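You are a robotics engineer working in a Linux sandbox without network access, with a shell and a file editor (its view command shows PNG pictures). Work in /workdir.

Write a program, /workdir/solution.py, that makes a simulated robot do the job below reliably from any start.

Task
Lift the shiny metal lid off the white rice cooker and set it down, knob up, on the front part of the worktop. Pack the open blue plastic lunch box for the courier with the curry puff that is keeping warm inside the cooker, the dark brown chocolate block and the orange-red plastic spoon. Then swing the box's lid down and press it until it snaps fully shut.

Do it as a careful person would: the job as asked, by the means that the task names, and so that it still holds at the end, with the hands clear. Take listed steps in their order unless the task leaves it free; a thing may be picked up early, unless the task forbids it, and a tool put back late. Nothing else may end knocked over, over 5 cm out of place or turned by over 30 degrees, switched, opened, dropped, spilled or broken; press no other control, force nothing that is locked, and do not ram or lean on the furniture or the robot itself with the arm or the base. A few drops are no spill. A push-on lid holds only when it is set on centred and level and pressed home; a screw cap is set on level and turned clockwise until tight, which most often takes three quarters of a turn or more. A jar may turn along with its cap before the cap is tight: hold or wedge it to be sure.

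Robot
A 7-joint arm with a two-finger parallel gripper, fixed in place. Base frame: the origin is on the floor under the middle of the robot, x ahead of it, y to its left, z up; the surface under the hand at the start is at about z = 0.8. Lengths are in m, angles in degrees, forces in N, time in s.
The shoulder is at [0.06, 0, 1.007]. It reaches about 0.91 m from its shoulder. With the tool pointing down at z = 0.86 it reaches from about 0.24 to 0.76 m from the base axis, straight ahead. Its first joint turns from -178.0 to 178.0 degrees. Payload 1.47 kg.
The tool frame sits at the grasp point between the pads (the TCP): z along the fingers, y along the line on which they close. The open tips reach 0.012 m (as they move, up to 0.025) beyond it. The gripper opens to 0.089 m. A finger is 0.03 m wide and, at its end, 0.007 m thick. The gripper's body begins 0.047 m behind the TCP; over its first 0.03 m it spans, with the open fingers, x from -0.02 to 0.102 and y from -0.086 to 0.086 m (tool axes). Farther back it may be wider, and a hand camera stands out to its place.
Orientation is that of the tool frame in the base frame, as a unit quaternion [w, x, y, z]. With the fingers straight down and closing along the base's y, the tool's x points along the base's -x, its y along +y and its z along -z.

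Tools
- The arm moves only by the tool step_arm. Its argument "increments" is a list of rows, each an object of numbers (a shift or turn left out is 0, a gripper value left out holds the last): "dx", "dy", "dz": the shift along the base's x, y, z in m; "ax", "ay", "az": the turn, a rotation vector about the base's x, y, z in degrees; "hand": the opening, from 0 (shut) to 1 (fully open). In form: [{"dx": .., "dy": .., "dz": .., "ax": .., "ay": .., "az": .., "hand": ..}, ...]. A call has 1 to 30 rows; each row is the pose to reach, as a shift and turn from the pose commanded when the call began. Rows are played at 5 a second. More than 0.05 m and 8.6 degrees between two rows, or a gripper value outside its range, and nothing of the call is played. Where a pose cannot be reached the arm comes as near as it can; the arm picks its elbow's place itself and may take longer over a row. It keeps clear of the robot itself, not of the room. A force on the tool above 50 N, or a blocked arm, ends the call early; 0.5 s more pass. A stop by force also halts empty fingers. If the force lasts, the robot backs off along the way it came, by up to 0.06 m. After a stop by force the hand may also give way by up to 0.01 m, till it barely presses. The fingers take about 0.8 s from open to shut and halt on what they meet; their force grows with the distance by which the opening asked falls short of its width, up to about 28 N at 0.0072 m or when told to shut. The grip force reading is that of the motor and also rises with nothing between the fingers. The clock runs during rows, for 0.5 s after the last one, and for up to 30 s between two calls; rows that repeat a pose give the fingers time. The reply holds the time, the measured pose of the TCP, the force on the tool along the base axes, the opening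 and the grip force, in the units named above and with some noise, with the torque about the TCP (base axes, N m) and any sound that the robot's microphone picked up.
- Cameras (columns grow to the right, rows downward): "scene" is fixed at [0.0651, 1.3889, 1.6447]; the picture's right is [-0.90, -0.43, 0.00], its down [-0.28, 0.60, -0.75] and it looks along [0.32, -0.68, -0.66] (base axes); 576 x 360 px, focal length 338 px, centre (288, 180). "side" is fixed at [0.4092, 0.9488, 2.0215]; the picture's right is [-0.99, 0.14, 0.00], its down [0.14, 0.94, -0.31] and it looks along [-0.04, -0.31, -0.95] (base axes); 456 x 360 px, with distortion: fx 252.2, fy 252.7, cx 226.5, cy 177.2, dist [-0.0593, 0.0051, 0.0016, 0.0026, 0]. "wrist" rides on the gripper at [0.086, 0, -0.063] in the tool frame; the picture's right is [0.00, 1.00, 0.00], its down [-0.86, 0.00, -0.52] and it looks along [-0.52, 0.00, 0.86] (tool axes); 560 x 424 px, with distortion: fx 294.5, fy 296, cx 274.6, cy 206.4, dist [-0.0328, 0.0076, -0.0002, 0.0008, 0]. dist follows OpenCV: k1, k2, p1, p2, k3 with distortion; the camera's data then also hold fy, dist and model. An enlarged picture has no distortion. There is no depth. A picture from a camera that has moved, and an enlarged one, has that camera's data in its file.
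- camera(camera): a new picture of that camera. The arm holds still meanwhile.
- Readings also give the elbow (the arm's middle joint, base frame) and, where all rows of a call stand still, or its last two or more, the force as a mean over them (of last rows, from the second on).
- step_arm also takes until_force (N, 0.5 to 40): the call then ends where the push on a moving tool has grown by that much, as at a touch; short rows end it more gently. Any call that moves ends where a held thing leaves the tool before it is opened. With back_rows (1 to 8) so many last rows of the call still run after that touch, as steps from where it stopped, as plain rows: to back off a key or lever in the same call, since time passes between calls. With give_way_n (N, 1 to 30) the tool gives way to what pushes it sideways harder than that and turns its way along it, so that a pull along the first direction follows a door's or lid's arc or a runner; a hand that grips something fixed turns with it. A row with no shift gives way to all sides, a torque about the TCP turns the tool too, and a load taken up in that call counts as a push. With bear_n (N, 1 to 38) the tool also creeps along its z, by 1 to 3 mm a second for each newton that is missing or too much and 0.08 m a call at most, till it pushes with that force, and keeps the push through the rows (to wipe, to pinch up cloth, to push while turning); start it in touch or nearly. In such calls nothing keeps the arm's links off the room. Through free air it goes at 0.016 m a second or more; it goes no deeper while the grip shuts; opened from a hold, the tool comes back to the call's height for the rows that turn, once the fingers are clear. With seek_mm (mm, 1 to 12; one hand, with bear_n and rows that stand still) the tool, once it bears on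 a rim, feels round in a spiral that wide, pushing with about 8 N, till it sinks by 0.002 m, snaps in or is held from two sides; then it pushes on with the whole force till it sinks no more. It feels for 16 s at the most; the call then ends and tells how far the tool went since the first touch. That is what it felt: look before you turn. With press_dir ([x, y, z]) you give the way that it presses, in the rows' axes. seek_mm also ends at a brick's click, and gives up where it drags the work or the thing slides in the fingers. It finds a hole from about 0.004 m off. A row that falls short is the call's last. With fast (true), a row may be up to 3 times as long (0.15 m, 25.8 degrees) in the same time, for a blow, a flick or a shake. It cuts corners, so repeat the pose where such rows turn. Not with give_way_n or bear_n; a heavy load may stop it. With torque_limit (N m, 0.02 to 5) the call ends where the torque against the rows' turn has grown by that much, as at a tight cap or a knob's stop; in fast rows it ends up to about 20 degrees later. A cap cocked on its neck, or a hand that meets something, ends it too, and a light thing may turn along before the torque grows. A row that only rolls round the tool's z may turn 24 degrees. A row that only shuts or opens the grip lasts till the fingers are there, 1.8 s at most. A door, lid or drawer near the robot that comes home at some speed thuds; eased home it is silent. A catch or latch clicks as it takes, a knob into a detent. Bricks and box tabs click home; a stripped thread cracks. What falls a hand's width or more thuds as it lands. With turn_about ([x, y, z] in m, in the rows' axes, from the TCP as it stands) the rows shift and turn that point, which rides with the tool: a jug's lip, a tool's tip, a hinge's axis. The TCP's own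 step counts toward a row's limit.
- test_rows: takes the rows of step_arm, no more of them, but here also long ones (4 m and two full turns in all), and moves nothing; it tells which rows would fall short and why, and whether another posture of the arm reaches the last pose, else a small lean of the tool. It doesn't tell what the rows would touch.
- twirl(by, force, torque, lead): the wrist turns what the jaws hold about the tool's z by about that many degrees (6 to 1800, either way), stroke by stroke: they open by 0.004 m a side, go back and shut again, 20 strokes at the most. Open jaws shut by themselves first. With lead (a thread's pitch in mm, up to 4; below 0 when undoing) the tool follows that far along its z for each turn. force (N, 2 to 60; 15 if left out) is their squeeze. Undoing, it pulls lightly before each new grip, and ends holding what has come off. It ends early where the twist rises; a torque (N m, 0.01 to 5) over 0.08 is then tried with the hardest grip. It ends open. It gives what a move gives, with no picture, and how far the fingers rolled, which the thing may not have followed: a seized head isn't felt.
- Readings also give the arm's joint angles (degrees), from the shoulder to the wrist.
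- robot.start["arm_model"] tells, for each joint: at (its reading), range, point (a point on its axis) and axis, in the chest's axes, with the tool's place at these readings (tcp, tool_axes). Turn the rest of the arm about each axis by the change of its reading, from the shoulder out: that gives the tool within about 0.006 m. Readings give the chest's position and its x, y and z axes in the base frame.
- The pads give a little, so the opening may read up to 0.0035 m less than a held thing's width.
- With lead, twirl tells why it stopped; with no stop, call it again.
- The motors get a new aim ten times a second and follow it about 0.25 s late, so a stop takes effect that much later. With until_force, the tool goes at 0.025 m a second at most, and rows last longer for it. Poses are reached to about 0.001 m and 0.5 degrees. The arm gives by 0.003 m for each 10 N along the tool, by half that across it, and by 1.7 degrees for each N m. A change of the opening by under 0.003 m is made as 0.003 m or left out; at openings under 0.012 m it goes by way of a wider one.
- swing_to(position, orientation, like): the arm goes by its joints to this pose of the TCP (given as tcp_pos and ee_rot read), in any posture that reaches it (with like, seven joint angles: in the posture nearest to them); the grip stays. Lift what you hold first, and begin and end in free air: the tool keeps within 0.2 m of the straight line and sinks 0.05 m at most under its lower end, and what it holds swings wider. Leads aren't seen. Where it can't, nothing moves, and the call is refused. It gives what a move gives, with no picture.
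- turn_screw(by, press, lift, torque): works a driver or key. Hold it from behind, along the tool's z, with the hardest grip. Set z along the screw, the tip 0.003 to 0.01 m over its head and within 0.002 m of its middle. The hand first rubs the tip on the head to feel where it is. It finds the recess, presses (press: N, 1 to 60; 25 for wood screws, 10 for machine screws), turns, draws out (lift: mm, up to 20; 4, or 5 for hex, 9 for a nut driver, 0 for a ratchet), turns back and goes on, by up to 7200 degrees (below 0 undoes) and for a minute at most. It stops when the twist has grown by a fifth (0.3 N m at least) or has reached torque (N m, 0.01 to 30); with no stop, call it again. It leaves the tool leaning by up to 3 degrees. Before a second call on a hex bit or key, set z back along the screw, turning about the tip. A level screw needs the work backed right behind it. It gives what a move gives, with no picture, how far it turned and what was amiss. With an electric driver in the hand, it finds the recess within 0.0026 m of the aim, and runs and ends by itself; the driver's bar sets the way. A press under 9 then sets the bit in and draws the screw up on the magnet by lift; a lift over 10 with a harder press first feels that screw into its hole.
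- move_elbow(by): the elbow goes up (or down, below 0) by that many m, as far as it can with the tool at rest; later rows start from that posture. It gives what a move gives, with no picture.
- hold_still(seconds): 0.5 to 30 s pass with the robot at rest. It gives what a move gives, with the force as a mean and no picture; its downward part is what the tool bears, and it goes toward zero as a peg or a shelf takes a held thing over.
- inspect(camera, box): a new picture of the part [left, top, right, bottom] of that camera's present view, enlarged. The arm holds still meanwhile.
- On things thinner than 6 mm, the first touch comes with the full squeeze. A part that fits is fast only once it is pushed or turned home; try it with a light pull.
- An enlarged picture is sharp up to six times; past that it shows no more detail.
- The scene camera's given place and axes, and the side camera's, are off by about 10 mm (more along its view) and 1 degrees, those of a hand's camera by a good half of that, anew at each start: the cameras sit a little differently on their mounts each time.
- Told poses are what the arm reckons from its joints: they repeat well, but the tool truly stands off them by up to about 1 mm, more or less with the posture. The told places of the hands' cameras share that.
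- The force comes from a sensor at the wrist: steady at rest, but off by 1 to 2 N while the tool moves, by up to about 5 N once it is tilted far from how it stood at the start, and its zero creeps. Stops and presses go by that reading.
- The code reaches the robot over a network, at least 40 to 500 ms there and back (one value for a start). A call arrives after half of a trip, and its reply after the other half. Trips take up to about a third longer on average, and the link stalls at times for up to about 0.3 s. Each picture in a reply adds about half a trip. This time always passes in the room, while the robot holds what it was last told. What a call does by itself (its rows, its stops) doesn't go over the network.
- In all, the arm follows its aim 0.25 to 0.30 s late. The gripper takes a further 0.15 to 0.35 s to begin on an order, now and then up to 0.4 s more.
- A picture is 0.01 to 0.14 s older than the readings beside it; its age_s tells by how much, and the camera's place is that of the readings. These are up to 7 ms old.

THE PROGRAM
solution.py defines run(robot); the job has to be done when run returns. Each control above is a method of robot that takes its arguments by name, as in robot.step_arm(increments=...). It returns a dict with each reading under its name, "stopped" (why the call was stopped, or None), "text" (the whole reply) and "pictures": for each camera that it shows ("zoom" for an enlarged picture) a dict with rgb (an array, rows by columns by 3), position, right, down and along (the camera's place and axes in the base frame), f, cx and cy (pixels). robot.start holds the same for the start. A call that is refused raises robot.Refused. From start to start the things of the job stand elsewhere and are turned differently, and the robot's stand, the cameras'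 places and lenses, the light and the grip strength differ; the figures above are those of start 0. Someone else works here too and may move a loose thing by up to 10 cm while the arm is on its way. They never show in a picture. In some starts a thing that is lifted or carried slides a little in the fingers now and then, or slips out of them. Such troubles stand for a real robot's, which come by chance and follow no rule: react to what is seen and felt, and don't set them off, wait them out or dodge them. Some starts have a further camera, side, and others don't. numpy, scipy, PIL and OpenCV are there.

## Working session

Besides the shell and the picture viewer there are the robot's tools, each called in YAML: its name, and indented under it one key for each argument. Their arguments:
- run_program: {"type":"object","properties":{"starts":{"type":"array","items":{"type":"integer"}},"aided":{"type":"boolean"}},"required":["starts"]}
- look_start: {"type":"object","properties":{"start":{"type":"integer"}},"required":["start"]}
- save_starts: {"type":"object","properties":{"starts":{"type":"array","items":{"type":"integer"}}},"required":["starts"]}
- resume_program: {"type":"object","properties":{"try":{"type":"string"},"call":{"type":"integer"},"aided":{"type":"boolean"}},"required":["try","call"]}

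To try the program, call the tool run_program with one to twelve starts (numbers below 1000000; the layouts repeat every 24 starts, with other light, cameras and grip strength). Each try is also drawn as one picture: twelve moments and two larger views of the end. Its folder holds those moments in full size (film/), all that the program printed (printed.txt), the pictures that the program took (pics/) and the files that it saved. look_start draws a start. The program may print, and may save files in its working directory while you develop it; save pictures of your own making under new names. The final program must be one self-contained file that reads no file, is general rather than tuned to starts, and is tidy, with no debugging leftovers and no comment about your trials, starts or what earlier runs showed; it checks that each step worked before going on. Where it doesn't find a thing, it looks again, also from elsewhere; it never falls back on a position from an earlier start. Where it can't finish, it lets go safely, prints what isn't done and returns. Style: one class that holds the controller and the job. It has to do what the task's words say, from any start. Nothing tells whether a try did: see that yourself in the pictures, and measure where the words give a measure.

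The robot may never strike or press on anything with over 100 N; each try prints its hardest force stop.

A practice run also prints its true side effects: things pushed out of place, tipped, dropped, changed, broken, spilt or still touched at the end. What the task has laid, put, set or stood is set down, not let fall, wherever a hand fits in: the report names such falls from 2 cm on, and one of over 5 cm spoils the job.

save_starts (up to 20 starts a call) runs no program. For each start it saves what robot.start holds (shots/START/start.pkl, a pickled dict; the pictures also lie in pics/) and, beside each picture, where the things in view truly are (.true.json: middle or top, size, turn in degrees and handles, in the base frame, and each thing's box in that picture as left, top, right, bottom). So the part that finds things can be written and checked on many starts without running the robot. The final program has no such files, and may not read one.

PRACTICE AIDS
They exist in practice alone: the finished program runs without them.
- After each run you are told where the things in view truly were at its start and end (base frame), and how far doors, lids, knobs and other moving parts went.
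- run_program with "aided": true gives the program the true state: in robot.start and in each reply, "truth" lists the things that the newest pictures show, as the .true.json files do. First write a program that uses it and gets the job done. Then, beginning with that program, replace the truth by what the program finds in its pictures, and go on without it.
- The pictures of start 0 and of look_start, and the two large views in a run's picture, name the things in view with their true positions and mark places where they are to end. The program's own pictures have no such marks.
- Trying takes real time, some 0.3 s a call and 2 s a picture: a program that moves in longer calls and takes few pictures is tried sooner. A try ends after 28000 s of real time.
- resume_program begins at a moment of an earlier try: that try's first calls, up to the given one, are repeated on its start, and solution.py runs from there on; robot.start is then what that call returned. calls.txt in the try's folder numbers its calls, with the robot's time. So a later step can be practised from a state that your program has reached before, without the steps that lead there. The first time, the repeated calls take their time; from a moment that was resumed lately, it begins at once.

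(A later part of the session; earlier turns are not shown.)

```bash
cd /workdir && cat src/e_job*
```

```text
    # ----------------------------------------------------------- the job

    def is_packed(self, name):
        """Whether an item lies wholly inside the box and low enough for the lid."""
        if name not in self.things:
            return False
        points = into(self.things["box"], np.vstack(solids(name, self.things[name])))
        return prism_distance(points, BOX_HALF - 0.002, 0, BOX_RIM + 0.015).max() < 0

    def is_holding(self, name, width):
        """Whether the fingers press on something of about this width."""
        least = 1 if name == "curry puff" else 5
        slack = 0.005 if name == "spoon" else 0.01
        return self.reply["grasp_force"] > least and abs(self.reply["grip_width"] - width) < slack

    def line_up(self, name):
        """Bring the open fingers close over a thing, looking at it on the way. Gives the grasp."""
        for _ in range(5):
            plan = self.plan_knob_grasp() if name == "lid" else self.plan_grasp(name)
            if plan.cost > UNSAFE:
                self.find(name)
                continue
            thing = self.things[name]
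            pos, rot = plan.pose
            self.travel(pos - rot[:, 2] * HOVER, rot)
            self.grip(plan.width + GRASPS[name].spare)
            for close in (False, True):
                seen = self.spot(name)
                if not seen or has_moved(thing, self.things[name], 0.012, 12 * DEG):
                    break
                pos, rot = carried(plan.pose, thing, self.things[name])
                if close:
                    return pos, rot, plan.width
                if not self.follow([(pos - rot[:, 2] * 0.056, rot)], 0.005, until_force=6):
                    raise RuntimeError(f"the hand met something over the {name}")
            self.withdraw()
            if not seen:
                self.find(name)
        raise RuntimeError(f"could not line up on the {name}")

    def pick(self, name):
        """Take a thing and lift it off its footing."""
        pos, rot, width = self.line_up(name)
        self.failed_grasps[name].append(azimuth(rot[:, 0]))
        propped = self.things[name].at[2] > BOX_FLOOR + 0.004
        end = pos - UP * (0 if name != "spoon" else 0.01 if propped else 0.004)
        self.follow([(pos - rot[:, 2] * 0.04, rot), (end, rot)], 0.005, until_force=3.5)
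        if self.pos[2] - pos[2] > (0.012 if name == "lid" else 0.004):
            raise RuntimeError(f"the hand met something over the {name}")
        if name == "curry puff":
            self.squeeze(width)
        elif name == "chocolate":
            self.grip(width - 0.006)
        elif name == "lid":
            self.grip(0, give_way_n=4)
        else:
            self.grip(0)
        if not self.is_holding(name, width):
            raise RuntimeError(f"missed the {name}")
        self.failed_grasps[name].clear()
        self.load = as_load(name, self.things.pop(name), (self.pos, self.rot), width)
        if name == "lid":
            self.shift(UP * 0.03, 0.01)
            if self.pos[2] > POT_RIM + LID_HEIGHT:
                self.shift(-self.inward * 0.05, 0.02)
        else:
            self.shift(-rot[:, 2] * 0.012, 0.006)
        self.check_load()

    def check_load(self):
        """Make sure that the load is still there, and tighten a grip on the puff that has gone slack."""
        if self.load.name == "curry puff" and 0.7 < self.reply["grasp_force"] < 2.9:
            self.grip(self.opening - SMALLEST_GRIP_STEP)
        if not self.is_holding(self.load.name, self.load.width):
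            raise RuntimeError(f"lost the {self.load.name}")

    def set_down(self, pose, place):
        """Lower what is held until it stands, then let go and back away."""
        pos, rot = pose
        self.go((pos + UP * CARRY_HEIGHT, rot), pace=0.02)
        for _ in range(2):
            touched = self.touch(pos - UP * 0.02, rot, 2.5)
            self.check_load()
            if self.pos[2] - pos[2] < 0.005:
                break
        if self.pos[2] - pos[2] > 0.024 or not touched:
            self.go((pos + UP * CARRY_HEIGHT, rot), pace=0.02)
            raise RuntimeError(f"found no footing for the {self.load.name}")
        load, self.load = self.load, None
        self.things[load.name] = place
        self.grip(self.reply["grip_width"] + RELEASE_SPARE * (2 if load.name == "lid" else 1))
        clear = self.pos - self.rot[:, 2] * 0.02
        self.go((clear, self.rot), (clear + UP * 0.08, self.rot), pace=0.02)

    def withdraw(self):
        """Back the hand out of where it is, along its fingers."""
        inside = "cooker" in self.things and norm(flat(self.pos - self.things["cooker"].at)) < COOKER_RADIUS
        height = POT_RIM + 0.03 if inside else TABLE + (0.085 if self.load else 0.13)
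        if self.pos[2] < height:
            self.follow([(self.pos + self.rot[:, 2] * (height - self.pos[2]) / self.rot[2, 2], self.rot)], 0.02)

    def move_lid(self):
        """Lift the lid off the cooker and stand it on the front part of the worktop."""
        if not self.load:
            if "lid" not in self.things:
                self.find("lid")
            self.pick("lid")
        plan = self.plan_lid_spot(self.load)
        self.travel(plan.pose[0] + UP * CARRY_HEIGHT, plan.pose[1])
        # Should the lid not come to stand here, the next spot has to be another.
        self.room = np.minimum(self.room, norm(GRID - plan.place.at) + 0.05)
        self.set_down(plan.pose, plan.place)
        self.find("lid")
        if norm(self.things["lid"].at - plan.place.at) > 0.04:
            raise RuntimeError("the lid is not where it was put")

    def pack(self, name):
        """Put one item on the floor of the box."""
        if not self.load:
            if name not in self.things:
                self.find(name)
            if self.is_packed(name) and (len(self.failed_grasps[name]) > 3 or self.plan_grasp(name).cost > TIGHT):
                return
            self.pick(name)
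        confirmed = False
        for _ in range(4):
            if self.things["box"].tilt < FLAP_OPEN:
                raise RuntimeError("the box's lid has come down")
            plan = self.plan_packing(name)
            self.withdraw()
            self.check_load()
            self.travel(plan.pose[0] + UP * CARRY_HEIGHT, plan.pose[1])
            if confirmed or self.box_is_in_place():
                return self.set_down(plan.pose, plan.place)
            confirmed = self.confirm_box()
        raise RuntimeError("could not line up on the box")

    def confirm_box(self):
        """Find the box anew and move what is packed along with it. True if it stands where it stood."""
        before, packed = self.things["box"], list(filter(self.is_packed, SIZES))
        self.find("box")
        box = self.things["box"]
        for name in packed:
            item = self.things[name]
            self.things[name] = posed(out_of(box, into(before, item.at)), item.yaw + box.yaw - before.yaw)
        return box.tilt == before.tilt and not has_moved(before, box, 0.01, 6 * DEG)

    def missing_items(self):
        """Look into the box and name the items that are not in it."""
        self.find("box")
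        for name in SIZES:
            if not self.spot(name, self.things["box"].view) and name in self.things:
                self.last_places[name] = self.things.pop(name).at
        return [name for name in SIZES if not self.is_packed(name)]

    def swing_flap(self):
        """Push the box's lid over until it lies on the box."""
        plan = self.plan_swing()
        self.grip(0)
        self.travel(plan.way[0] + UP * 0.07, plan.rot)
        if not self.box_is_in_place():
            if not self.confirm_box():
                raise RuntimeError("the box has moved")
            self.grip(0)
            self.travel(plan.way[0] + UP * 0.07, plan.rot)
        if self.touch(plan.way[0], plan.rot, 3):
            self.shift(UP * 0.06)
            self.find("box")
            raise RuntimeError("the hand met something behind the box")
        self.follow([(pos, plan.rot) for pos in plan.way[1:]], 0.02, until_force=12)
        self.shift(UP * 0.05)
        self.things["box"].tilt = FLAP_AJAR
        self.find("box")
        if self.things["box"].tilt > FLAP_AJAR:
            raise RuntimeError("the box's lid is still up")

    def snap_flap(self):
        """Press the lid at its catch, harder each time, until it stays down."""
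        pos, rot = self.plan_press()
        self.grip(0)
        self.travel(pos + UP * 0.04, rot)
        self.touch(pos + UP * 0.016, rot, 2)
        for force in (18, 28, 38):
            self.touch(pos - UP * 0.02, rot, force, 0.002)
            clicked = "click" in self.reply["text"]
            self.shift(UP * 0.018, 0.006)
            self.touch(pos - UP * 0.006, rot, 2)
            standing = self.pos[2] - pos[2]
            self.shift(UP * 0.008, 0.006)
            if standing < (0.004 if clicked else 0.002):
                self.shift(UP * 0.08)
                return
        raise RuntimeError("the box's lid does not snap shut")

    def close_box(self):
        if self.things["box"].tilt > FLAP_AJAR:
            self.swing_flap()
        self.snap_flap()

    def persist(self, step, *arguments):
        """Run a step; after a mishap, free the hand and try again."""
        for tries_left in reversed(range(8)):
            try:
                return step(*arguments)
            except Exception as mishap:
                print(f"{step.__name__}: {mishap}")
                if not tries_left:
                    raise
                self.recover()

    def recover(self):
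        """Note where a lost load should be looked for, free the fingers and back away."""
        self.note(self.robot.hold_still(seconds=1))
        if self.load and not self.is_holding(self.load.name, self.load.width):
            over_pot = norm(flat(self.pos - self.things["cooker"].at)) < POT_RADIUS
            floor = TABLE if not over_pot else LID_SEAT if self.load.name == "lid" else POT_FLOOR
            self.last_places[self.load.name], self.load = flat(self.pos) + UP * floor, None
        if not self.load and self.reply["grasp_force"] > 1.5 and self.reply["grip_width"] > 0.004:
            self.grip(self.reply["grip_width"] + RELEASE_SPARE)
        self.withdraw()

    def let_go(self):
        """Stand what is still held on whatever is under it and lift the hand clear."""
        if self.load:
            self.touch(self.pos + self.rot[:, 2] * (TABLE - self.pos[2]) / self.rot[2, 2], self.rot, 3)
            self.load = None
            self.grip(self.reply["grip_width"] + RELEASE_SPARE)
        self.withdraw()
        self.follow([(self.pos + UP * np.clip(TRAVEL_HEIGHT - self.pos[2], 0, 0.15), self.rot)])

    def run(self):
        """Do the job, and shut the box only once all three items are seen in it."""
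        to_do = ["set the cooker's lid down"] + [f"pack the {name}" for name in SIZES] + ["shut the box"]
        try:
            self.persist(self.survey)
            self.persist(self.move_lid)
            to_do.pop(0)
            missing = list(SIZES)
            for _ in range(3):
                for name in missing:
                    self.persist(self.pack, name)
                    to_do.remove(f"pack the {name}")
                missing = self.persist(self.missing_items)
                to_do = [f"pack the {name}" for name in missing] + to_do[-1:]
                if not missing:
                    self.persist(self.close_box)
                    to_do = []
                    break
        except Exception as mishap:
            print(f"Giving up: {mishap}")
        self.let_go()
        print("Not done: " + ", ".join(to_do) if to_do else "The lunch box is packed and shut.")
```

```bash
cd /workdir && cat src/d_look.py
```

```text
    # ----------------------------------------------------------- looking

    def take_picture(self):
        return make_view(self.robot.camera(camera="wrist")["pictures"]["wrist"], (self.pos, self.rot))

    def develop(self, view):
        """A view with its camera's true place, the pixels that the hand hides and its colour masks."""
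        view = remounted(view, *self.mount)
        view.hidden = silhouette(view, [placed(part, *view.tool) for part in finger_parts(self.reply["grip_width"])])
        view.hidden[[0, -1]] = view.hidden[:, [0, -1]] = True
        view.masks = colour_masks(view, self.tint)
        return view

    def look(self):
        return self.develop(self.take_picture())

    def depth(self, points):
        """How far points lie behind the worktop's front edge."""
        return points @ self.inward - self.edge

    def footing(self, view, pixel, height):
        """The place on the pot's floor, the box's floor or the worktop under a thing seen at this pixel."""
        in_pot, in_box, on_table = (flat(cast(view, pixel, floor + height)) + UP * floor
                                    for floor in (POT_FLOOR, BOX_FLOOR, TABLE))
        if "cooker" in self.things and norm(flat(in_pot - self.things["cooker"].at)) < POT_RADIUS:
            return in_pot
        return in_box if np.all(np.abs(into(self.things["box"], in_box)[:2]) < BOX_HALF) else on_table

    def may_lie_at(self, place):
        """Whether a place is within reach, on the worktop and not under the cooker or its lid."""
        covered = any(self.distances(name, place + UP * 0.005) < 0 for name in self.things.keys() & {"lid", "cooker"})
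        return norm(place - self.shoulder) < REACH and self.depth(place) > -0.02 and not covered

    def match_item(self, view, name):
        """The best match for an item among the patches of its colour that lie in the open or in the pot."""
        colour, hidden = view.masks[name], view.hidden | (grown(view.masks["spoon"], 2) & (name != "spoon"))
        if name == "curry puff":
            mouths = [out_of(self.things["box"], rounded_rectangle(BOX_HALF - 0.004, 0.02, BOX_RIM)),
                      out_of(self.things["cooker"], ring(POT_RADIUS - 0.003, POT_RIM))]
            colour = colour | (view.masks["yellow"] & silhouette(view, mouths))
        open_ground = view.masks["pale"] | view.masks["box"]
        yaws = np.arange(0, np.pi if name == "chocolate" else 2 * np.pi, np.pi / 4)
        matches = []
        for blob, middle in blobs(colour & ~hidden, 40):
            at = self.footing(view, middle, SIZES[name][2] / 2)
            size = blob.sum() / max(silhouette(view, solids(name, posed(at))).sum(), 1)
            around = grown(blob, 7) & ~grown(blob, 4) & ~hidden
            in_the_open = np.sum(around & open_ground) > 0.45 * np.sum(around)
            if 0.25 < size < 3 and self.may_lie_at(at) and (in_the_open or at[2] == POT_FLOOR):
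                blob = trimmed(view, blob)
                level = fit_level(view, name, blob, hidden, [posed(at, yaw) for yaw in yaws])
                matches.append(level)
                if name == "spoon" and level and level.score < 0.88 and level.shown > 0.8:
                    matches.append(self.match_propped(level, blob))
        return best_of(matches)

    def match_propped(self, level, blob):
        """The spoon lying on other things, if that explains the blob clearly better than lying level."""
        before = self.things.get("spoon")
        propped = fit_propped(level, blob, [before]) if hasattr(before, "view") else None
        if not propped or propped.score < 0.82:
            propped = fit_propped(level, blob, [])
        return propped if propped.score > level.score + 0.05 and propped.at[2] > level.at[2] + 0.008 else None

    def match_box(self, view):
        """The best match for the box, with its lid open or down."""
        matches = []
        for blob, middle in blobs(grown(view.masks["box"], 3, -3), 2500):
            at = cast(view, middle, BOX_RIM) - UP * (BOX_RIM - TABLE)
            guesses = [posed(at - heading(yaw + np.pi / 2) * 0.05, yaw, FLAP_OPEN) for yaw in np.arange(12) * np.pi / 6]
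            matches.append(fit_level(view, "box", blob, view.hidden, guesses))
            if "box" in self.things:
                lid_down = posed(at, self.things["box"].yaw, FLAP_AJAR)
                matches.append(fit_level(view, "box", blob, view.hidden, [lid_down]))
        return best_of(matches)

    def match_lid(self, view):
        """The best match for the upright lid, on the cooker or on the worktop."""
        on_cooker = norm(flat(GRID - self.things["cooker"].at)) < 0.12
        places = [flat(GRID[peak(metal_discs([view], foot) * allowed)]) + UP * foot
                  for foot, allowed in ((LID_SEAT, on_cooker), (TABLE, ~on_cooker))]
        return best_of([fit_lid(view, place) for place in places])

    def spot(self, name, view=None):
        """Look for a thing and note its pose. False if it is not in plain view."""
        view = view or self.look()
        if name == "curry puff":
            sheet = patch(flat(self.things["cooker"].at) + UP * POT_RIM, POT_RADIUS + 0.11, 0.0015)
            rim = circle_scores([view], sheet, POT_RADIUS)
            if rim.max() > 0.8:
                self.things["cooker"] = posed(sheet[peak(rim)])
        match = (self.match_item(view, name) if name in SIZES
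                 else self.match_box(view) if name == "box" else self.match_lid(view))
        if not is_plain(match):
            return False
        if name == "chocolate" and name in self.things:
            match.yaw = self.things[name].yaw + wrap(2 * (match.yaw - self.things[name].yaw)) / 2
        self.things[name] = match
        return True

    def box_is_in_place(self):
        """Whether the box, seen from close by, stands where it was."""
        view, box = self.look(), self.things["box"]
        blue = grown(view.masks["box"], -2, 2)
        wider = [part[:, None] + block(*[(-0.008, 0.008)] * 3) for part in solids("box", box)]
        allowed = silhouette(view, [part.reshape(-1, 3) for part in wider])
        tray = silhouette(view, [out_of(box, rounded_rectangle(BOX_INNER, 0.02, BOX_RIM))]) & ~view.hidden
        strays = sum(np.sum(blob & ~allowed) for blob, _ in blobs(blue, 2500) if np.any(blob & allowed))
        return strays < 1200 and np.sum(tray & blue) >= 0.3 * np.sum(tray)

    def search_places(self, name):
        """Places at which to look for a thing: where it was last, around the box, then all along the worktop."""
        box = self.things["box"]
        last = self.things[name].at if name in self.things else self.last_places.get(name, box.at)
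        in_front, in_reach = np.abs(self.depth(GRID) - 0.2) < 0.1, norm(GRID - self.shoulder) < 0.72
        free = GRID[(self.headroom > 0.05) & in_front & in_reach]
        places = [last]
        for place in [box.at, out_of(box, [0, 0.22, TABLE])] + list(free[np.argsort(norm(free - last))][::7]):
            if norm(flat(np.array(places) - place)).min() > 0.17 and on_map(self.headroom, place) > 0:
                places.append(place)
        return places

    def find(self, name):
        """Look down on a thing; where it does not show, look elsewhere and from higher up."""
        if not self.load and self.opening < FULL_OPENING:
            self.grip(FULL_OPENING)
        places = self.search_places(name)
        near = 0.33 if name in ("box", "curry puff") else 0.26
        for place, distance in [(places[0], near)] + [(place, 0.42) for place in places]:
            plan = self.plan_view(place, distance)
            if plan.cost < UNSAFE:
                self.travel(*plan.pose)
                if self.spot(name):
                    return
        raise RuntimeError(f"cannot find the {name}")

    def look_around(self, bearing, height, attitudes):
        """Pictures from one place high over the worktop, with the hand at each yaw and pitch."""
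        eye, pictures = flat(self.shoulder) + heading(bearing) * 0.38 + UP * height, []
        for yaw, pitch in attitudes:
            rot = attitude(bearing + yaw * DEG, pitch * DEG)
            self.swing(eye - rot @ self.camera_place, rot)
            pictures.append(self.take_picture())
        return pictures

    def middle_bearing(self, pictures):
        """The bearing halfway between the box and the bare worktop within reach."""
        self.tint = worktop_tint(pictures)
        views = [self.develop(picture) for picture in pictures]
        ways = GRID - self.shoulder
        total = 1e-3 * unit(self.pos - self.shoulder)
        for kind in ("box", "worktop"):
            cells = (votes(views, [grown(view.masks[kind], -4) for view in views]) > 0.5) & (norm(ways) < 0.7)
            total += unit(flat(ways[cells].sum(axis=0))) * min(cells.sum() / 200, 1)
        return azimuth(total)

    def calibrate(self, pictures):
        """Find how the hand's camera truly sits, and with it the box. Gives the corrected views."""
        self.tint, self.mount = worktop_tint(pictures), [mount_shift(pictures), np.zeros(3)]
        matches = [self.match_box(self.develop(picture)) for picture in pictures]
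        best = best_of(matches)
        if not is_plain(best):
            raise RuntimeError("cannot find the box")
        agreeing = [match for match in matches if is_plain(match) and not has_moved(best, match, 0.02, 8 * DEG)]
        self.mount[1], self.things["box"] = mount_twist(agreeing)
        return [self.develop(picture) for picture in pictures]

    def map_clutter(self, views):
        """Map how far each place is from unknown things, at any low height and at that of the hand."""
        known = [part for name in self.things.keys() - {"lid", "cooker"} for part in solids(name, self.things[name])]
        covered = [grown(silhouette(view, known), 7) & ~view.hidden for view in views]
        cluttered = [~(view.masks["pale"] | view.hidden | cover) for view, cover in zip(views, covered)]
        from_cooker = flat(GRID - self.things["cooker"].at)
        cooker = norm(from_cooker) < np.where(from_cooker @ self.inward < -0.03, LEVER_REACH + 0.025, COOKER_RADIUS)
        maps = []
        for height in TABLE + np.array([0, 0.06, 0.09]):
            bare = ((votes(views, [view.masks["pale"] for view in views], height) > 0.6)
                    | ((votes(views, covered, height) > 0.5) & (votes(views, cluttered, height) < 0.5)))
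            maps.append(signed_distance(grown(bare | cooker | (self.depth(GRID) < 0.02), 2, -2)))
        self.room, self.headroom = np.min(maps, axis=0), maps[1]
        along = np.cross(UP, self.inward)
        roomy = (self.room > 0.08) & (np.abs(self.depth(GRID) - LID_DEPTH) < 0.06)
        self.open_end = along * np.sign(np.sum(from_cooker[roomy] @ along))

    def find_cooker(self, views):
        """Take a close look at the likeliest metal discs in the views until one is the cooker's lid."""
        discs = metal_discs(views, LID_SEAT) * (self.depth(GRID) > 0.1) * (norm(GRID - self.shoulder) < REACH)
        while discs.max() > 0.4:
            at = flat(GRID[peak(discs)]) + UP * LID_SEAT
            self.things["cooker"] = posed(at)
            self.map_clutter(views)
            self.travel(*self.plan_view(at, 0.28).pose)
            if self.spot("lid"):
                self.things["cooker"] = posed(self.things["lid"].at)
                return self.map_clutter(views)
            discs[norm(flat(GRID - at)) < 0.08] = 0
        raise RuntimeError("cannot find the cooker")

    def survey(self):
        """Calibrate the hand's camera, find the things of the job and map the worktop."""
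        self.grip(FULL_OPENING)
        out = flat(self.pos - self.shoulder)
        in_and_up = -unit(out) * excess(norm(out), 0.4) + UP * excess(SURVEY_HEIGHT - 0.05, self.pos[2])
        self.follow([(self.pos + in_and_up, self.rot)])
        self.pictures += self.look_around(azimuth(out), SURVEY_HEIGHT + 0.04, [(0, 24)])
        bearing = self.middle_bearing(self.pictures) + next(self.survey_turns)
        self.pictures += self.look_around(bearing, SURVEY_HEIGHT, [(0, 24), (75, 55), (0, 55), (-75, 55)])
        views = self.calibrate(self.pictures)
        self.inward, self.edge = front_edge(views)
        if self.depth(self.shoulder) > -0.08 or not 0 < self.depth(self.things["box"].at) < 0.4:
            raise RuntimeError("cannot make out the worktop's edge")
        self.find_cooker(views)
        beside_box = self.things["box"].at + self.open_end * 0.3
        overview = self.plan_view(beside_box + self.inward * (LID_DEPTH - self.depth(beside_box)), 0.45)
        if overview.cost < TIGHT / 2:
            self.travel(*overview.pose)
            views.append(self.look())
        for name in ("chocolate", "spoon"):
            match = best_of([self.match_item(view, name) for view in views])
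            if is_plain(match):
                self.things[name] = posed(match.at, match.yaw)
            else:
                self.find(name)
        self.map_clutter(views)
        self.last_places["curry puff"] = flat(self.things["cooker"].at) + UP * POT_FLOOR
```

```bash
cd /workdir && cat src/b_vision.py
```

```text
# ------------------------------------------------------------------ vision

def make_view(picture, tool):
    """A picture without distortion and with its colours as logarithms, its camera and the tool's pose."""
    lens = np.array([[picture["f"], 0, picture["cx"]], [0, picture.get("fy", picture["f"]), picture["cy"]], [0, 0, 1]])
    maps = cv2.initUndistortRectifyMap(lens, np.asarray(picture.get("dist", np.zeros(5)), float), None, lens,
                                       picture["rgb"].shape[1::-1], cv2.CV_32FC1)
    rgb = cv2.remap(picture["rgb"].astype(np.float32), *maps, cv2.INTER_LINEAR, borderMode=cv2.BORDER_REPLICATE)
    return SimpleNamespace(rgb=rgb, logs=np.log(cv2.GaussianBlur(rgb, (0, 0), 0.9) + 4), lens=lens, tool=tool,
                           eye=np.array(picture["position"]),
                           axes=np.column_stack([picture[axis] for axis in ("right", "down", "along")]))


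def remounted(view, shift, twist=(0, 0, 0)):
    """The view with its camera shifted, and then turned about the TCP, both in tool axes."""
    pos, rot = view.tool
    twist = turn(rot @ twist)
    return SimpleNamespace(**{**vars(view), "eye": pos + twist @ (view.eye + rot @ shift - pos),
                              "axes": twist @ view.axes})


def project(view, points):
    seen = (points - view.eye) @ view.axes @ view.lens.T
    return seen[..., :2] / np.maximum(seen[..., 2:], 1e-3)


def cast(view, pixel, height):
    """The point at this height that a pixel shows."""
    ray = view.axes @ np.linalg.solve(view.lens, np.r_[pixel, 1])
    return view.eye + ray * (height - view.eye[2]) / min(ray[2], -1e-3)


def sample(view, image, points):
    """What an image in the view's pixels holds at a sheet of points; zero outside the picture."""
    pixels = np.clip(project(view, points), -9, 9999).astype(np.float32)
    return cv2.remap(image.astype(np.float32), pixels[..., 0], pixels[..., 1], cv2.INTER_LINEAR)


def silhouette(view, parts):
    """The pixels that these convex parts cover."""
    mask = np.zeros(view.rgb.shape[:2], np.uint8)
    for part in parts:
        part = part[(part - view.eye) @ view.axes[:, 2] > 0.005]
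        if len(part):
            corners = np.rint(np.clip(project(view, part), -8000, 8000) * 8).astype(np.int32)
            cv2.fillConvexPoly(mask, cv2.convexHull(corners), 1, shift=3)
    return mask > 0


def outside(view, parts, pixels):
    """How far each pixel reaches outside the silhouette of these convex parts; negative inside."""
    distances = []
    for part in parts:
        corners = project(view, part)
        hull = corners[cv2.convexHull(corners.astype(np.float32), returnPoints=False)[:, 0]]
        normals = unit((np.roll(hull, -1, axis=0) - hull)[:, ::-1] * [1, -1]).T
        distances.append((pixels @ normals - (corners @ normals).max(axis=0)).max(axis=1))
    return np.min(distances, axis=0) + 0.5


def grown(mask, *steps):
    """A mask grown by each number of pixels in turn, or shrunk where that is below zero."""
    for step in steps:
        disc = cv2.getStructuringElement(cv2.MORPH_ELLIPSE, (2 * abs(step) + 1,) * 2)
        mask = (cv2.dilate if step > 0 else cv2.erode)(mask.astype(np.uint8), disc) > 0
    return mask


def contours(mask):
    return cv2.findContours(mask.astype(np.uint8), cv2.RETR_EXTERNAL, cv2.CHAIN_APPROX_NONE)[0]


def border(mask, hidden, most=120):
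    """Pixels spread along the visible part of a mask's outer border."""
    pixels = np.vstack([np.zeros((0, 1, 2), int), *contours(mask)])[:, 0]
    pixels = pixels[~grown(hidden, 2)[pixels[:, 1], pixels[:, 0]]]
    return pixels[::len(pixels) // most + 1]


def blobs(mask, least):
    """The connected patches of a mask with at least so many pixels, holes filled, and their middles."""
    for contour in contours(grown(mask, 2, -3, 1)):
        if cv2.contourArea(contour) >= least:
            blob = cv2.drawContours(np.zeros(mask.shape, np.uint8), [contour], 0, 1, cv2.FILLED) > 0
            yield blob, np.argwhere(blob).mean(axis=0)[::-1]


def trimmed(view, blob):
    """A blob with its border moved to where the colour is halfway between its own and its surroundings'."""
    core, near = grown(blob, -1), grown(blob, 3)
    gaps = []
    for region in (core, ~near):
        weight = region.astype(np.float32)
        mean = cv2.blur(view.rgb * weight[..., None], (11, 11)) / (cv2.blur(weight, (11, 11))[..., None] + 1e-6)
        gaps.append(norm(view.rgb - mean))
    return grown(core | (near & (gaps[0] < gaps[1])), 1, -1)


def worktop_tint(views):
    """Red and blue against green for the worktop, the commonest pale yellow in these views."""
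    logs = np.vstack([view.logs[::3, ::3].reshape(-1, 3) for view in views])
    tints = logs[:, ::2] - logs[:, 1:2]
    pale = (logs[:, 1] > np.log(100)) & (np.abs(tints[:, 0] - 0.05) < 0.22) & (np.abs(tints[:, 1] + 0.38) < 0.42)
    if pale.sum() < 500:
        raise RuntimeError("cannot see the worktop")
    yellow = pale & (tints[:, 1] < np.mean(np.percentile(tints[pale, 1], [10, 90])))
    tint = np.median(tints[yellow], axis=0)
    unclipped = yellow & (logs.max(axis=1) <= max(CLIPPED, np.percentile(logs[yellow].max(axis=1), 3)))
    return np.array([np.median(tints[unclipped, 0]), tint[1]])


def colour_masks(view, tint):
    """The pixels that have the colour of each kind of thing, judged against the worktop's."""
    red, blue = np.moveaxis(view.logs[..., ::2] - view.logs[..., 1:2] - tint, -1, 0)
    red_clipped, green_clipped = np.moveaxis(view.logs[..., :2] > CLIPPED, -1, 0)
    red = np.where(red_clipped, np.maximum(red, 0), red)
    red = np.where(green_clipped, np.minimum(red, 0), red)
    light = view.logs[..., 1] - np.log(60)
    brown = (red + 0.25 * blue + 0.02 * light ** 2 > 0.145 + 0.03 * light) & (red > 0.1)
    yellow = ~brown & (red > -0.15) & (light > -0.6) & (blue < np.minimum(0.33 * light - 0.12, 0.13 * light - 0.03))
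    pale = (np.abs(red + 0.02) < 0.14) & ((np.abs(blue - 0.12) < 0.32) | (red_clipped & green_clipped)) & (light > 0)
    glossy_orange = red_clipped & (red > 0.04 + np.abs(blue) / 2) & (blue > -0.13)
    masks = {
        "box": (blue + 0.6 * red > 0.33) & (red < -0.04) & (light > -1) & (light < 1.3),
        "spoon": ((red > 0.3) & (red + 0.3 * light > 0.55)) | glossy_orange,
        "chocolate": brown & (red + 0.3 * light < 0.55) & (light > -1.7) & (light < 0.85),
        "curry puff": yellow & (red - 0.5 * blue > 0.11),
        "yellow": yellow,
        "worktop": pale & (blue + 0.8 * red < 0.075),
        "floor": pale & (blue + 0.8 * red > 0.1) & (light > 0.5) & (view.logs[..., 2] < np.log(205)) & ~green_clipped,
        "pale": pale,
        "dull": (np.abs(red) < 0.25) & (np.abs(blue - 0.05) < 0.4)}
    return {kind: mask & ~view.hidden for kind, mask in masks.items()}


def robust_fit(misfit, starts, keep=3):
    """The numbers that make a misfit in pixels smallest, stray pixels aside, from the best of the starts."""
    for loss in ("soft_l1", "cauchy"):
        fits = [least_squares(misfit, start, loss=loss, xtol=1e-4, ftol=1e-3, max_nfev=20) for start in starts]
        starts = [fit.x for fit in sorted(fits, key=lambda fit: fit.cost)[:keep]]
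    return starts[0]


def mount_shift(views):
    """How far the hand's camera sits off its told place, in tool axes, going by the open fingers."""
    view, brightest = views[0], np.max([view.logs.mean(axis=-1) for view in views], axis=0)
    y, tip = FULL_OPENING / 2, tip_reach(FULL_OPENING) - 0.0003
    pad = np.vstack([block((-0.0146, 0.0146), (y + 0.0004, y + 0.0077), tip),
                     block((-0.0146, 0.0146), (y + 0.0004, y + 0.0098), tip - 0.04)])
    pads = [placed(pad * [1, side, 1], *view.tool) for side in (1, -1)]
    rows, pixels = np.indices(brightest.shape)[0], []
    for pad in pads:
        expected = silhouette(view, [pad])
        labels = ndimage.label(grown(brightest < np.percentile(brightest[expected], 25) + 0.8, -2, 2))[0]
        finger = labels == np.bincount(labels[expected & (labels > 0)], minlength=1).argmax()
        pixels.append(border(finger, rows > rows[finger].min() + 95))

    def misfit(shift):
        return outside(remounted(view, shift / 1000), pads, np.vstack(pixels))

    if min(map(len, pixels)) > 40:
        shift = robust_fit(misfit, [np.zeros(3)])
        if np.median(np.abs(misfit(shift))) < 1.5 and norm(shift) < 30:
            return shift / 1000
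    raise RuntimeError("cannot make out the fingers")


def mount_twist(matches):
    """The turn of the hand's camera at which several views of the box agree, and the box's pose."""
    def box(x):
        return posed(matches[0].at + vec(x[0], x[1], 0) / 1000, matches[0].yaw + x[2] * DEG, matches[0].tilt)

    def misfit(x):
        return np.concatenate([5 * x[3:]] + [outside(remounted(match.view, np.zeros(3), x[3:] * DEG),
                                                     solids("box", box(x)), match.pixels) for match in matches])

    best = robust_fit(misfit, [np.zeros(6)])
    return best[3:] * DEG, box(best)


def scored(found, view, name, blob, hidden):
    """A thing's pose with how well it covers a blob, and how much of it is in view."""
    parts = solids(name, found)
    model = silhouette(view, parts) & ~hidden
    found.score = np.sum(model & (blob | view.masks[name])) / max(np.sum(model | (blob & ~hidden)), 1)
    found.shown = np.mean(sample(view, ~hidden, np.vstack(parts)[None]))
    found.view, found.pixels = view, border(blob, hidden)
    return found


def fit_level(view, name, blob, hidden, guesses):
    """Slide and turn a thing from the guesses until its silhouette matches a blob."""
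    pixels = border(blob, hidden)
    if len(pixels) < 20:
        return None

    def thing(x):
        return posed(vec(x[0] / 1000, x[1] / 1000, guesses[0].at[2]), x[2] * DEG, guesses[0].tilt)

    best = robust_fit(lambda x: outside(view, solids(name, thing(x)), pixels),
                      [np.r_[guess.at[:2] * 1000, guess.yaw / DEG] for guess in guesses])
    return scored(thing(best), view, name, blob, hidden)


def fit_propped(level, blob, earlier):
    """Fit a spoon that lies on other things, also to earlier matches of it from elsewhere."""
    sight = level.view.eye - level.at

    def spoon(x):
        return posed(level.at + (vec(x[0], x[1], 0) + sight / sight[2] * abs(x[2])) / 1000, *(x[3:] * DEG))

    def misfit(x):
        parts = solids("spoon", spoon(x))
        return np.concatenate([x[4:] / 12] + [outside(match.view, parts, match.pixels) for match in [level] + earlier])

    best = robust_fit(misfit, [[0, 0, 25, level.yaw / DEG, tilt, roll] for tilt in (-25, 0, 25) for roll in (-25, 25)])
    return scored(spoon(best), level.view, "spoon", blob, level.view.hidden)


def best_of(matches):
    return max(filter(None, matches), key=lambda match: match.score * min(match.shown + 0.3, 1), default=None)


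def is_plain(match):
    return match is not None and match.score > 0.68 and match.shown > 0.5


def circle_scores(views, sheet, radius):
    """For each point of a level sheet, how much of a circle around it runs along edges in the views."""
    radius /= sheet[1, 0, 0] - sheet[0, 0, 0]
    steps = np.arange(-int(radius) - 3, int(radius) + 4)
    offsets = steps[:, None] + 1j * steps
    band = np.exp(-(np.abs(offsets) - radius) ** 2)
    edges, shown = 0, 0
    for view in views:
        top, visible = sample(view, view.logs, sheet), grown(sample(view, ~view.hidden, sheet) > 0.99, -2)
        slopes = ((cv2.Sobel(top, -1, 0, 1) + 1j * cv2.Sobel(top, -1, 1, 0)) ** 2).sum(axis=-1)
        edges, shown = edges + visible * slopes / (np.abs(slopes) + 0.3), shown + visible
    return (fftconvolve(edges, band * np.exp(-2j * np.angle(offsets)), "same").real
            / np.maximum(fftconvolve(shown, band, "same"), 0.6 * len(views) ** 0.5 * band.sum()))


def peak(scores):
    return np.unravel_index(scores.argmax(), scores.shape)


def patch(centre, reach, cell=0.001):
    steps = np.arange(-reach, reach, cell)
    return centre + vec(steps[:, None], steps, 0)


def votes(views, masks, height=TABLE):
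    """A map of how many of the views show their mask at this height."""
    return sum(sample(view, mask, flat(GRID) + UP * height) for view, mask in zip(views, masks))


def metal_discs(views, foot):
    """A map of how well the views show a dull disc of the lid's size that stands at this height."""
    dull, shown = (ndimage.uniform_filter(votes(views, masks, foot + LID_RIM), 28)
                   for masks in ([view.masks["dull"] for view in views], [~view.hidden for view in views]))
    return (circle_scores(views, flat(GRID) + UP * (foot + LID_RIM), LID_RADIUS)
            * np.clip(2 * dull / (shown + 0.01) - 0.4, 0, 1))


def fit_lid(view, near):
    """The lid near this place, knob up and maybe a little propped, scored by how well knob and rim show."""
    options = []
    for rise in (0, 0.006, 0.012):
        sheet = patch(near + UP * rise, LID_RADIUS + 0.04)
        knob = circle_scores([view], sheet + UP * (LID_HEIGHT - 0.002), KNOB_RADIUS - 0.0015)
        rim = ndimage.maximum_filter(circle_scores([view], sheet + UP * LID_RIM, LID_RADIUS), 7)
        best = peak((knob + 0.5 * rim) * (norm(flat(sheet - near)) < 0.04))
        found = posed(sheet[best])
        found.score, found.shown = min(1.25 * knob[best], 2.2 * rim[best]), 1.0
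        options.append((rim[best] - 6 * rise, found))
    return max(options, key=lambda option: option[0])[1]


def front_edge(views):
    """The direction into the worktop and the offset of the line that best parts it from the floor."""
    top, floor = (votes(views, [view.masks[kind] for view in views])[::2, ::2] for kind in ("worktop", "floor"))
    seen = top + floor > 0.5
    points, sides = GRID[::2, ::2][seen], np.sign(top - floor)[seen]
    options = []
    for inward in heading(np.arange(360) * DEG):
        behind = np.cumsum(np.bincount(((points @ inward + 1.5) / CELL).astype(int), sides))
        options.append((behind.min(), inward, (behind.argmin() + 1) * CELL - 1.5))
    return min(options, key=lambda option: option[0])[1:]
```

```bash
cd /workdir && cat src/a_geo.py
```

```text
"""Take the lid off the rice cooker, pack the lunch box and snap it shut.

The hand's camera is calibrated on the fingers and the box. Things are found by fitting their
silhouettes to patches of their colour, grasps and routes are chosen by their clearance, and
each step is checked by sight or touch and repeated if it has not worked.
"""
from collections import defaultdict
from functools import cache
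from itertools import cycle
from types import SimpleNamespace

import cv2
import numpy as np
from scipy import ndimage
from scipy.optimize import differential_evolution, least_squares
from scipy.signal import fftconvolve
from scipy.spatial.transform import Rotation

# Sizes are in metres, angles in radians unless they go through DEG.
DEG = np.pi / 180
UP = np.array([0.0, 0.0, 1.0])
TABLE = 0.8
FULL_OPENING, SMALLEST_GRIP_STEP = 0.089, 0.0031
TRAVEL_HEIGHT, SURVEY_HEIGHT, REACH = TABLE + 0.25, TABLE + 0.52, 0.91

POT_RADIUS, POT_FLOOR, POT_RIM = 0.09, TABLE + 0.042, TABLE + 0.16
COOKER_RADIUS, LEVER_REACH, LEVER_TOP = 0.125, 0.145, TABLE + 0.09
LID_RADIUS, LID_RIM, LID_HEIGHT, LID_SEAT = 0.101, 0.008, 0.056, TABLE + 0.154
KNOB_RADIUS = 0.0185

BOX_HALF, BOX_INNER = np.array([0.105, 0.069]), np.array([0.091, 0.055])
BOX_FLOOR, BOX_RIM = TABLE + 0.004, TABLE + 0.043
HINGE = np.array([0.0, 0.071, TABLE + 0.044])
FLAP_DEPTH, FLAP_OPEN, FLAP_AJAR = 0.031, 105 * DEG, 3 * DEG

SIZES = {"curry puff": np.array([0.076, 0.042, 0.022]),
         "chocolate": np.array([0.045, 0.032, 0.02]),
         "spoon": np.array([0.13, 0.039, 0.007])}
HANDLE_WIDTH, BOWL_LENGTH = 0.01, 0.06

# How each thing is gripped: spare opening, height of the fingertips and of the grip over its foot,
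# the hand's most skew and roll, its least and most pitch, and its least, best and most shift along it.
# The spoon's thin handle is pinched with the corners of the pads, which reach down to the worktop.
GRASPS = {
    "lid": SimpleNamespace(spare=0.034, gap=0.028, height=0.048),
    "curry puff": SimpleNamespace(spare=0.016, gap=0.002, height=0.009, skew=4 * DEG, roll=16 * DEG,
                                  pitch=(0, 30 * DEG), along=(-0.012, 0.0, 0.012)),
    "chocolate": SimpleNamespace(spare=0.022, gap=0.003, height=0.009, skew=8 * DEG, roll=12 * DEG,
                                 pitch=(0, 30 * DEG), along=(-0.006, 0.0, 0.006)),
    "spoon": SimpleNamespace(spare=0.018, gap=0.0, height=0.002, skew=10 * DEG, roll=3.5 * DEG,
                             pitch=(15 * DEG, 28 * DEG), along=(-0.048, -0.016, -0.013))}
HOVER, CARRY_HEIGHT, RELEASE_SPARE = 0.11, 0.057, 0.01

# The costs above which a pose is too tight to be worth trying, and too tight to be safe.
TIGHT, UNSAFE = 70, 130

# Where the items go in the box's frame; the lane along the hinge is kept for the spoon.
SLOTS = {"curry puff": [(0.038, -0.018), (-0.038, -0.018)],
         "chocolate": [(0.05, -0.02), (-0.05, -0.02)],
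         "spoon": [(0.0, 0.028)]}
SPOON_LANE = 0.006

# The lid's middle is aimed this far behind the worktop's front edge.
LID_DEPTH = 0.18

# The logarithm of the brightness from which a colour channel may be clipped.
CLIPPED = np.log(250)

CELL = 0.005
GRID = np.stack(np.meshgrid(np.arange(-0.2, 1.0, CELL), np.arange(-0.9, 1.0, CELL), TABLE,
                            indexing="ij"), axis=-1)[:, :, 0]


# ---------------------------------------------------------------- geometry

def norm(v):
    return np.linalg.norm(v, axis=-1)


def unit(v):
    return v / np.maximum(norm(v), 1e-9)[..., None]


def dot(a, b):
    return np.sum(a * b, axis=-1)


def vec(x, y, z):
    return np.stack(np.broadcast_arrays(x, y, z), axis=-1).astype(float)


def heading(angle):
    return vec(np.cos(angle), np.sin(angle), 0)


def azimuth(v):
    return np.arctan2(v[..., 1], v[..., 0])


def flat(v):
    return v * [1, 1, 0]


def wrap(angle):
    return (angle + np.pi) % (2 * np.pi) - np.pi


def turn(rotation_vector):
    v = np.asarray(rotation_vector, float)
    return Rotation.from_rotvec(v.reshape(-1, 3)).as_matrix().reshape(v.shape + (3,))


def spin(angle):
    return turn(vec(0, 0, angle))


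def apply(rotation, v):
    return np.einsum("...ij,...j->...i", rotation, v)


def attitude(yaw, pitch=0.0, roll=0.0):
    """Tool axes, fingers down, camera toward yaw. Pitch lifts the camera, roll one finger."""
    return (spin(yaw) @ turn(vec(roll, 0, 0)) @ turn(vec(0, -np.asarray(pitch), 0))
            @ np.diag([1.0, -1.0, -1.0]))


def lean_and_yaw(rotation):
    """Split tool axes into a lean from upright (a rotation vector) and a yaw."""
    axis = np.cross(-UP, rotation[:, 2])
    lean = unit(axis) * np.arctan2(norm(axis), -rotation[2, 2])
    return lean, azimuth(turn(-lean) @ rotation[:, 0])


def corner_angle(a, b, opposite):
    """The angle between two sides of a triangle."""
    return np.arccos(np.clip((a ** 2 + b ** 2 - opposite ** 2) / (2 * a * b), -1, 1))


def excess(value, limit):
    return np.maximum(value - limit, 0)


def prism_distance(points, half, bottom, top, radius=0.0):
    """Signed distance to an upright prism on a rounded rectangle around the origin."""
    q = np.abs(points[..., :2]) - half + radius
    side = norm(np.maximum(q, 0)) + np.minimum(q.max(axis=-1), 0) - radius
    height = np.maximum(bottom - points[..., 2], points[..., 2] - top)
    return (np.hypot(np.maximum(side, 0), np.maximum(height, 0))
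            + np.minimum(np.maximum(side, height), 0))


def cylinder_distance(points, radius, bottom, top):
    return prism_distance(points, radius, bottom, top, radius)


def posed(at, yaw=0.0, tilt=0.0, roll=0.0):
    """A thing's place (the middle of its underside) and turn. The box's tilt is that of its lid."""
    return SimpleNamespace(at=at, yaw=yaw, tilt=tilt, roll=roll)


def own_axes(thing):
    """A thing's axes, but for its roll, which closing fingers undo."""
    return spin(thing.yaw) @ turn([0, -thing.tilt, 0])


def into(thing, points):
    """Base-frame points in the frame of a thing that has a place and a yaw."""
    return (points - flat(thing.at)) @ spin(thing.yaw)


def out_of(thing, points):
    return np.asarray(points) @ spin(thing.yaw).T + flat(thing.at)


def flap_axes(angle):
    """Axes of the box's lid in the box's frame; they are the box's own when it is shut."""
    return turn(vec(-angle, 0, 0))


def ring(radius, z, count=48):
    return heading(np.arange(count) * 2 * np.pi / count) * radius + UP * z


def rounded_rectangle(half, radius, z):
    angles = (np.arange(4)[:, None] + np.linspace(0, 1, 6)).ravel() * np.pi / 2
    signs = np.repeat([[1, 1], [-1, 1], [-1, -1], [1, -1]], 6, axis=0)
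    centres = signs * (np.asarray(half) - radius)
    return vec(centres[:, 0], centres[:, 1], z) + heading(angles) * radius


def block(*ranges):
    return np.stack(np.meshgrid(*ranges), axis=-1).reshape(-1, 3)


@cache
def shape(name):
    """The convex parts of a thing in its own frame; the box's lid is given shut, from its hinge."""
    if name == "box":
        tray, flap = (np.vstack([rounded_rectangle(BOX_HALF - inset, 0.022, z) for inset, z in levels])
                      for levels in ([(0.013, TABLE), (0.001, BOX_RIM)], [(0.002, 0), (0.002, 0.012), (0.0065, 0.028)]))
        return [tray, flap - flat(HINGE)]
    length, width, height = SIZES[name]
    if name == "spoon":
        bowl = ring(1, 0.005, 20) * [BOWL_LENGTH / 2, width / 2, 1] + [(length - BOWL_LENGTH) / 2, 0, 0]
        return [bowl, block((-length / 2, 0.01), (-HANDLE_WIDTH / 2, HANDLE_WIDTH / 2), (0, 0.003))]
    if name == "chocolate":
        foot = rounded_rectangle((length / 2, width / 2), 0.003, 0)
    else:
        arc = heading(np.linspace(0, np.pi, 13)) * [length / 2, width - 0.004, 0] - [0, width / 2 - 0.004, 0]
        foot = np.vstack([arc, block((-0.035, 0.035), -width / 2, 0)])
    return [np.vstack([foot + UP * 0.002, foot + UP * (height - 0.002)])]


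def solids(name, thing):
    """The convex parts of a thing in the base frame."""
    if name == "box":
        tray, flap = shape(name)
        return [out_of(thing, tray), out_of(thing, flap @ flap_axes(thing.tilt).T + HINGE)]
    axes = own_axes(thing) @ turn([thing.roll, 0, 0])
    return [part @ axes.T + thing.at for part in shape(name)]


def finger_parts(opening):
    """Generous convex parts that hold the fingers and their links, in tool axes."""
    y, tip = opening / 2, tip_reach(opening)
    pad = np.vstack([block((-0.017, 0.017), (y - 0.001, y + 0.009), tip + 0.001),
                     block((-0.017, 0.017), (y - 0.001, y + 0.017), tip - 0.042)])
    link = np.vstack([block((-0.016, 0.016), (y, y + 0.024), tip - 0.038),
                      block((-0.018, 0.018), (0.0, 0.045 + y / 2), -0.07)])
    return [part * [1, side, 1] for part in (pad, link) for side in (1, -1)]


def tip_reach(opening):
    """How far the fingertips stand beyond the TCP at this opening."""
    return np.sqrt(0.055 ** 2 - (opening / 2 - 0.009) ** 2) - 0.03


def hand_points(opening):
    """Points on the edges of the fingers, knuckles, body and camera, in tool axes."""
    y, tip = opening / 2, tip_reach(opening)
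    swing = np.arcsin((y - 0.009) / 0.055) + 27 * DEG
    knuckle = (0.007, 0.035 + 0.056 * np.sin(swing), 0.056 * np.cos(swing) - 0.091)
    both_sides = [
        [(0.016, y, tip - 0.04), (0.016, y, tip), (0.0, y, tip)],
        [(0.016, y + 0.007, tip - 0.04), (0.016, y + 0.007, tip)],
        [(0.009, y + 0.0135, tip - 0.009), (0.009, y + 0.0135, tip - 0.038),
         (0.009, y + 0.02, tip - 0.046), knuckle],
        [(0.029, 0.0, -0.047), (0.029, 0.03, -0.047), (0.038, 0.01, -0.15), (0.04, 0.02, -0.26)],
        [(0.018, 0.052, -0.047), (0.018, 0.047, -0.15), (0.02, 0.04, -0.26)]]
    one_side = [
        [(0.036, 0.005, -0.122), (0.0745, 0.013, -0.077), (0.0975, 0.013, -0.065),
         (0.1095, 0.013, -0.085), (0.0875, 0.013, -0.098)],
        [(-0.034, 0.018, -0.083), (-0.056, 0.018, -0.083), (-0.056, 0.018, -0.12)]]
    points = []
    for line in both_sides + one_side:
        mirrors = [(sx, sy, 1) for sx in ((1, -1) if line in both_sides else (1,)) for sy in (1, -1)]
        for a, b in zip(np.array(line), np.array(line[1:])):
            run = np.linspace(a, b, int(norm(b - a) / (0.016 if b[2] > -0.2 else 0.04)) + 2)
            points += [run * mirror for mirror in mirrors]
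    return np.unique(np.round(np.vstack(points), 4), axis=0)


def outline(opening, load):
    """Points on the hand and on what it holds, in tool axes."""
    return np.vstack([hand_points(opening)] + ([load.points] if load else []))


def lowest_tip(rotation, opening):
    """How far the lowest fingertip corner lies below the TCP."""
    down = -rotation[..., 2, :]
    return (0.016 * np.abs(down[..., 0]) + (opening / 2 + 0.007) * np.abs(down[..., 1])
            + tip_reach(opening) * down[..., 2])


def footprint(name):
    """Points around the foot of a thing, in its own frame."""
    if name == "lid":
        return ring(LID_RADIUS, 0, 40)
    half = SIZES[name][:2] / 2
    if name == "spoon":
        bowl = ring(1, 0, 12) * [BOWL_LENGTH / 2, half[1], 0] + [half[0] - BOWL_LENGTH / 2, 0, 0]
        handle = [(x, y * HANDLE_WIDTH / 2, 0) for x in np.linspace(-half[0], 0, 5) for y in (-1, 1)]
        return np.vstack([bowl, handle])
    corners = rounded_rectangle(half, 0.006 if name == "chocolate" else 0.015, 0)[::2]
    return np.vstack([corners, ring(1, 0, 4) * np.r_[half, 0]])


def grip_lines(name, thing):
    """The yaws of the hand at which an item can be gripped, each with its width there."""
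    length, width = SIZES[name][0], HANDLE_WIDTH if name == "spoon" else SIZES[name][1]
    lines = [(thing.yaw, width), (thing.yaw + np.pi, width)]
    if name == "chocolate":
        lines += [(thing.yaw + np.pi / 2, length), (thing.yaw - np.pi / 2, length)]
    return lines


def grip_pose(name, thing, rot, width, along=0.0):
    """The tool pose with these axes whose fingers stand on either side of a thing."""
    style = GRASPS[name]
    middle = heading(thing.yaw) * np.asarray(along)[..., None] + UP * style.height
    rise = style.gap + lowest_tip(rot, width) - style.height
    lean = own_axes(thing) @ spin(-thing.yaw)
    return thing.at + apply(lean, middle + rot[..., 2] * (rise / rot[..., 2, 2])[..., None]), lean @ rot


def as_load(name, thing, pose, width):
    """How a thing sits in the hand: the tool's axes in its frame, its foot and outline in the tool's."""
    pos, rot = pose
    axes = (spin(azimuth(rot[:, 0])) if name == "lid" else own_axes(thing)).T @ rot
    foot = (thing.at - pos) @ rot
    return SimpleNamespace(name=name, width=width, rot=axes, foot=foot, points=foot + footprint(name) @ axes)


def carried(pose, before, after):
    """A tool pose that has moved along with a thing."""
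    rot = spin(after.yaw - before.yaw)
    return after.at + rot @ (pose[0] - before.at), rot @ pose[1]


def has_moved(before, after, distance, angle):
    return norm(after.at - before.at) > distance or abs(wrap(after.yaw - before.yaw)) > angle


def placed(points, pos, rot):
    """Points given in tool axes, for each of several tool poses."""
    return pos[..., None, :] + points @ np.swapaxes(rot, -1, -2)


def on_map(values, points):
    """What a map over GRID holds at these points."""
    cells = np.rint((points[..., :2] - GRID[0, 0, :2]) / CELL).astype(int)
    cells = np.clip(cells, 0, np.array(values.shape) - 1)
    return values[cells[..., 0], cells[..., 1]]


def signed_distance(inside):
    """For each cell of a map, how far it lies inside the marked area; negative outside."""
    return (ndimage.distance_transform_edt(inside) - ndimage.distance_transform_edt(~inside)) * CELL


def shortfall(margin, distance):
    """A cost for coming closer than the margin: about one for the first millimetre."""
    missing = excess(margin, distance) * 1000
    return missing + missing ** 2 / 5


def search(cost, bounds, rounds=30):
    """Minimise a cost that takes one array of candidates per bounded variable."""
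    found = differential_evolution(lambda x: cost(*x), bounds, maxiter=rounds, popsize=12, tol=0,
                                   seed=0, polish=False, vectorized=True, updating="deferred")
    return found.x, found.fun


def cheapest_profile(cost, heights, first, last):
    """The level at which to pass each station, given a cost for each station and level, and its total."""
    totals, choices = np.where(np.arange(len(heights)) == first, 0, np.inf), []
    for column in cost:
        climb = np.r_[0, np.cumsum((column[1:] + column[:-1]) / 2 * np.diff(heights) / 0.026)]
        options = totals[:, None] + np.abs(climb - climb[:, None]) + column
        choices.append(options.argmin(axis=0))
        totals = options.min(axis=0)
    levels = [last]
    for choice in choices[::-1]:
        levels.insert(0, choice[levels[0]])
    return np.maximum(levels[:-1], levels[1:]), totals[last]
```

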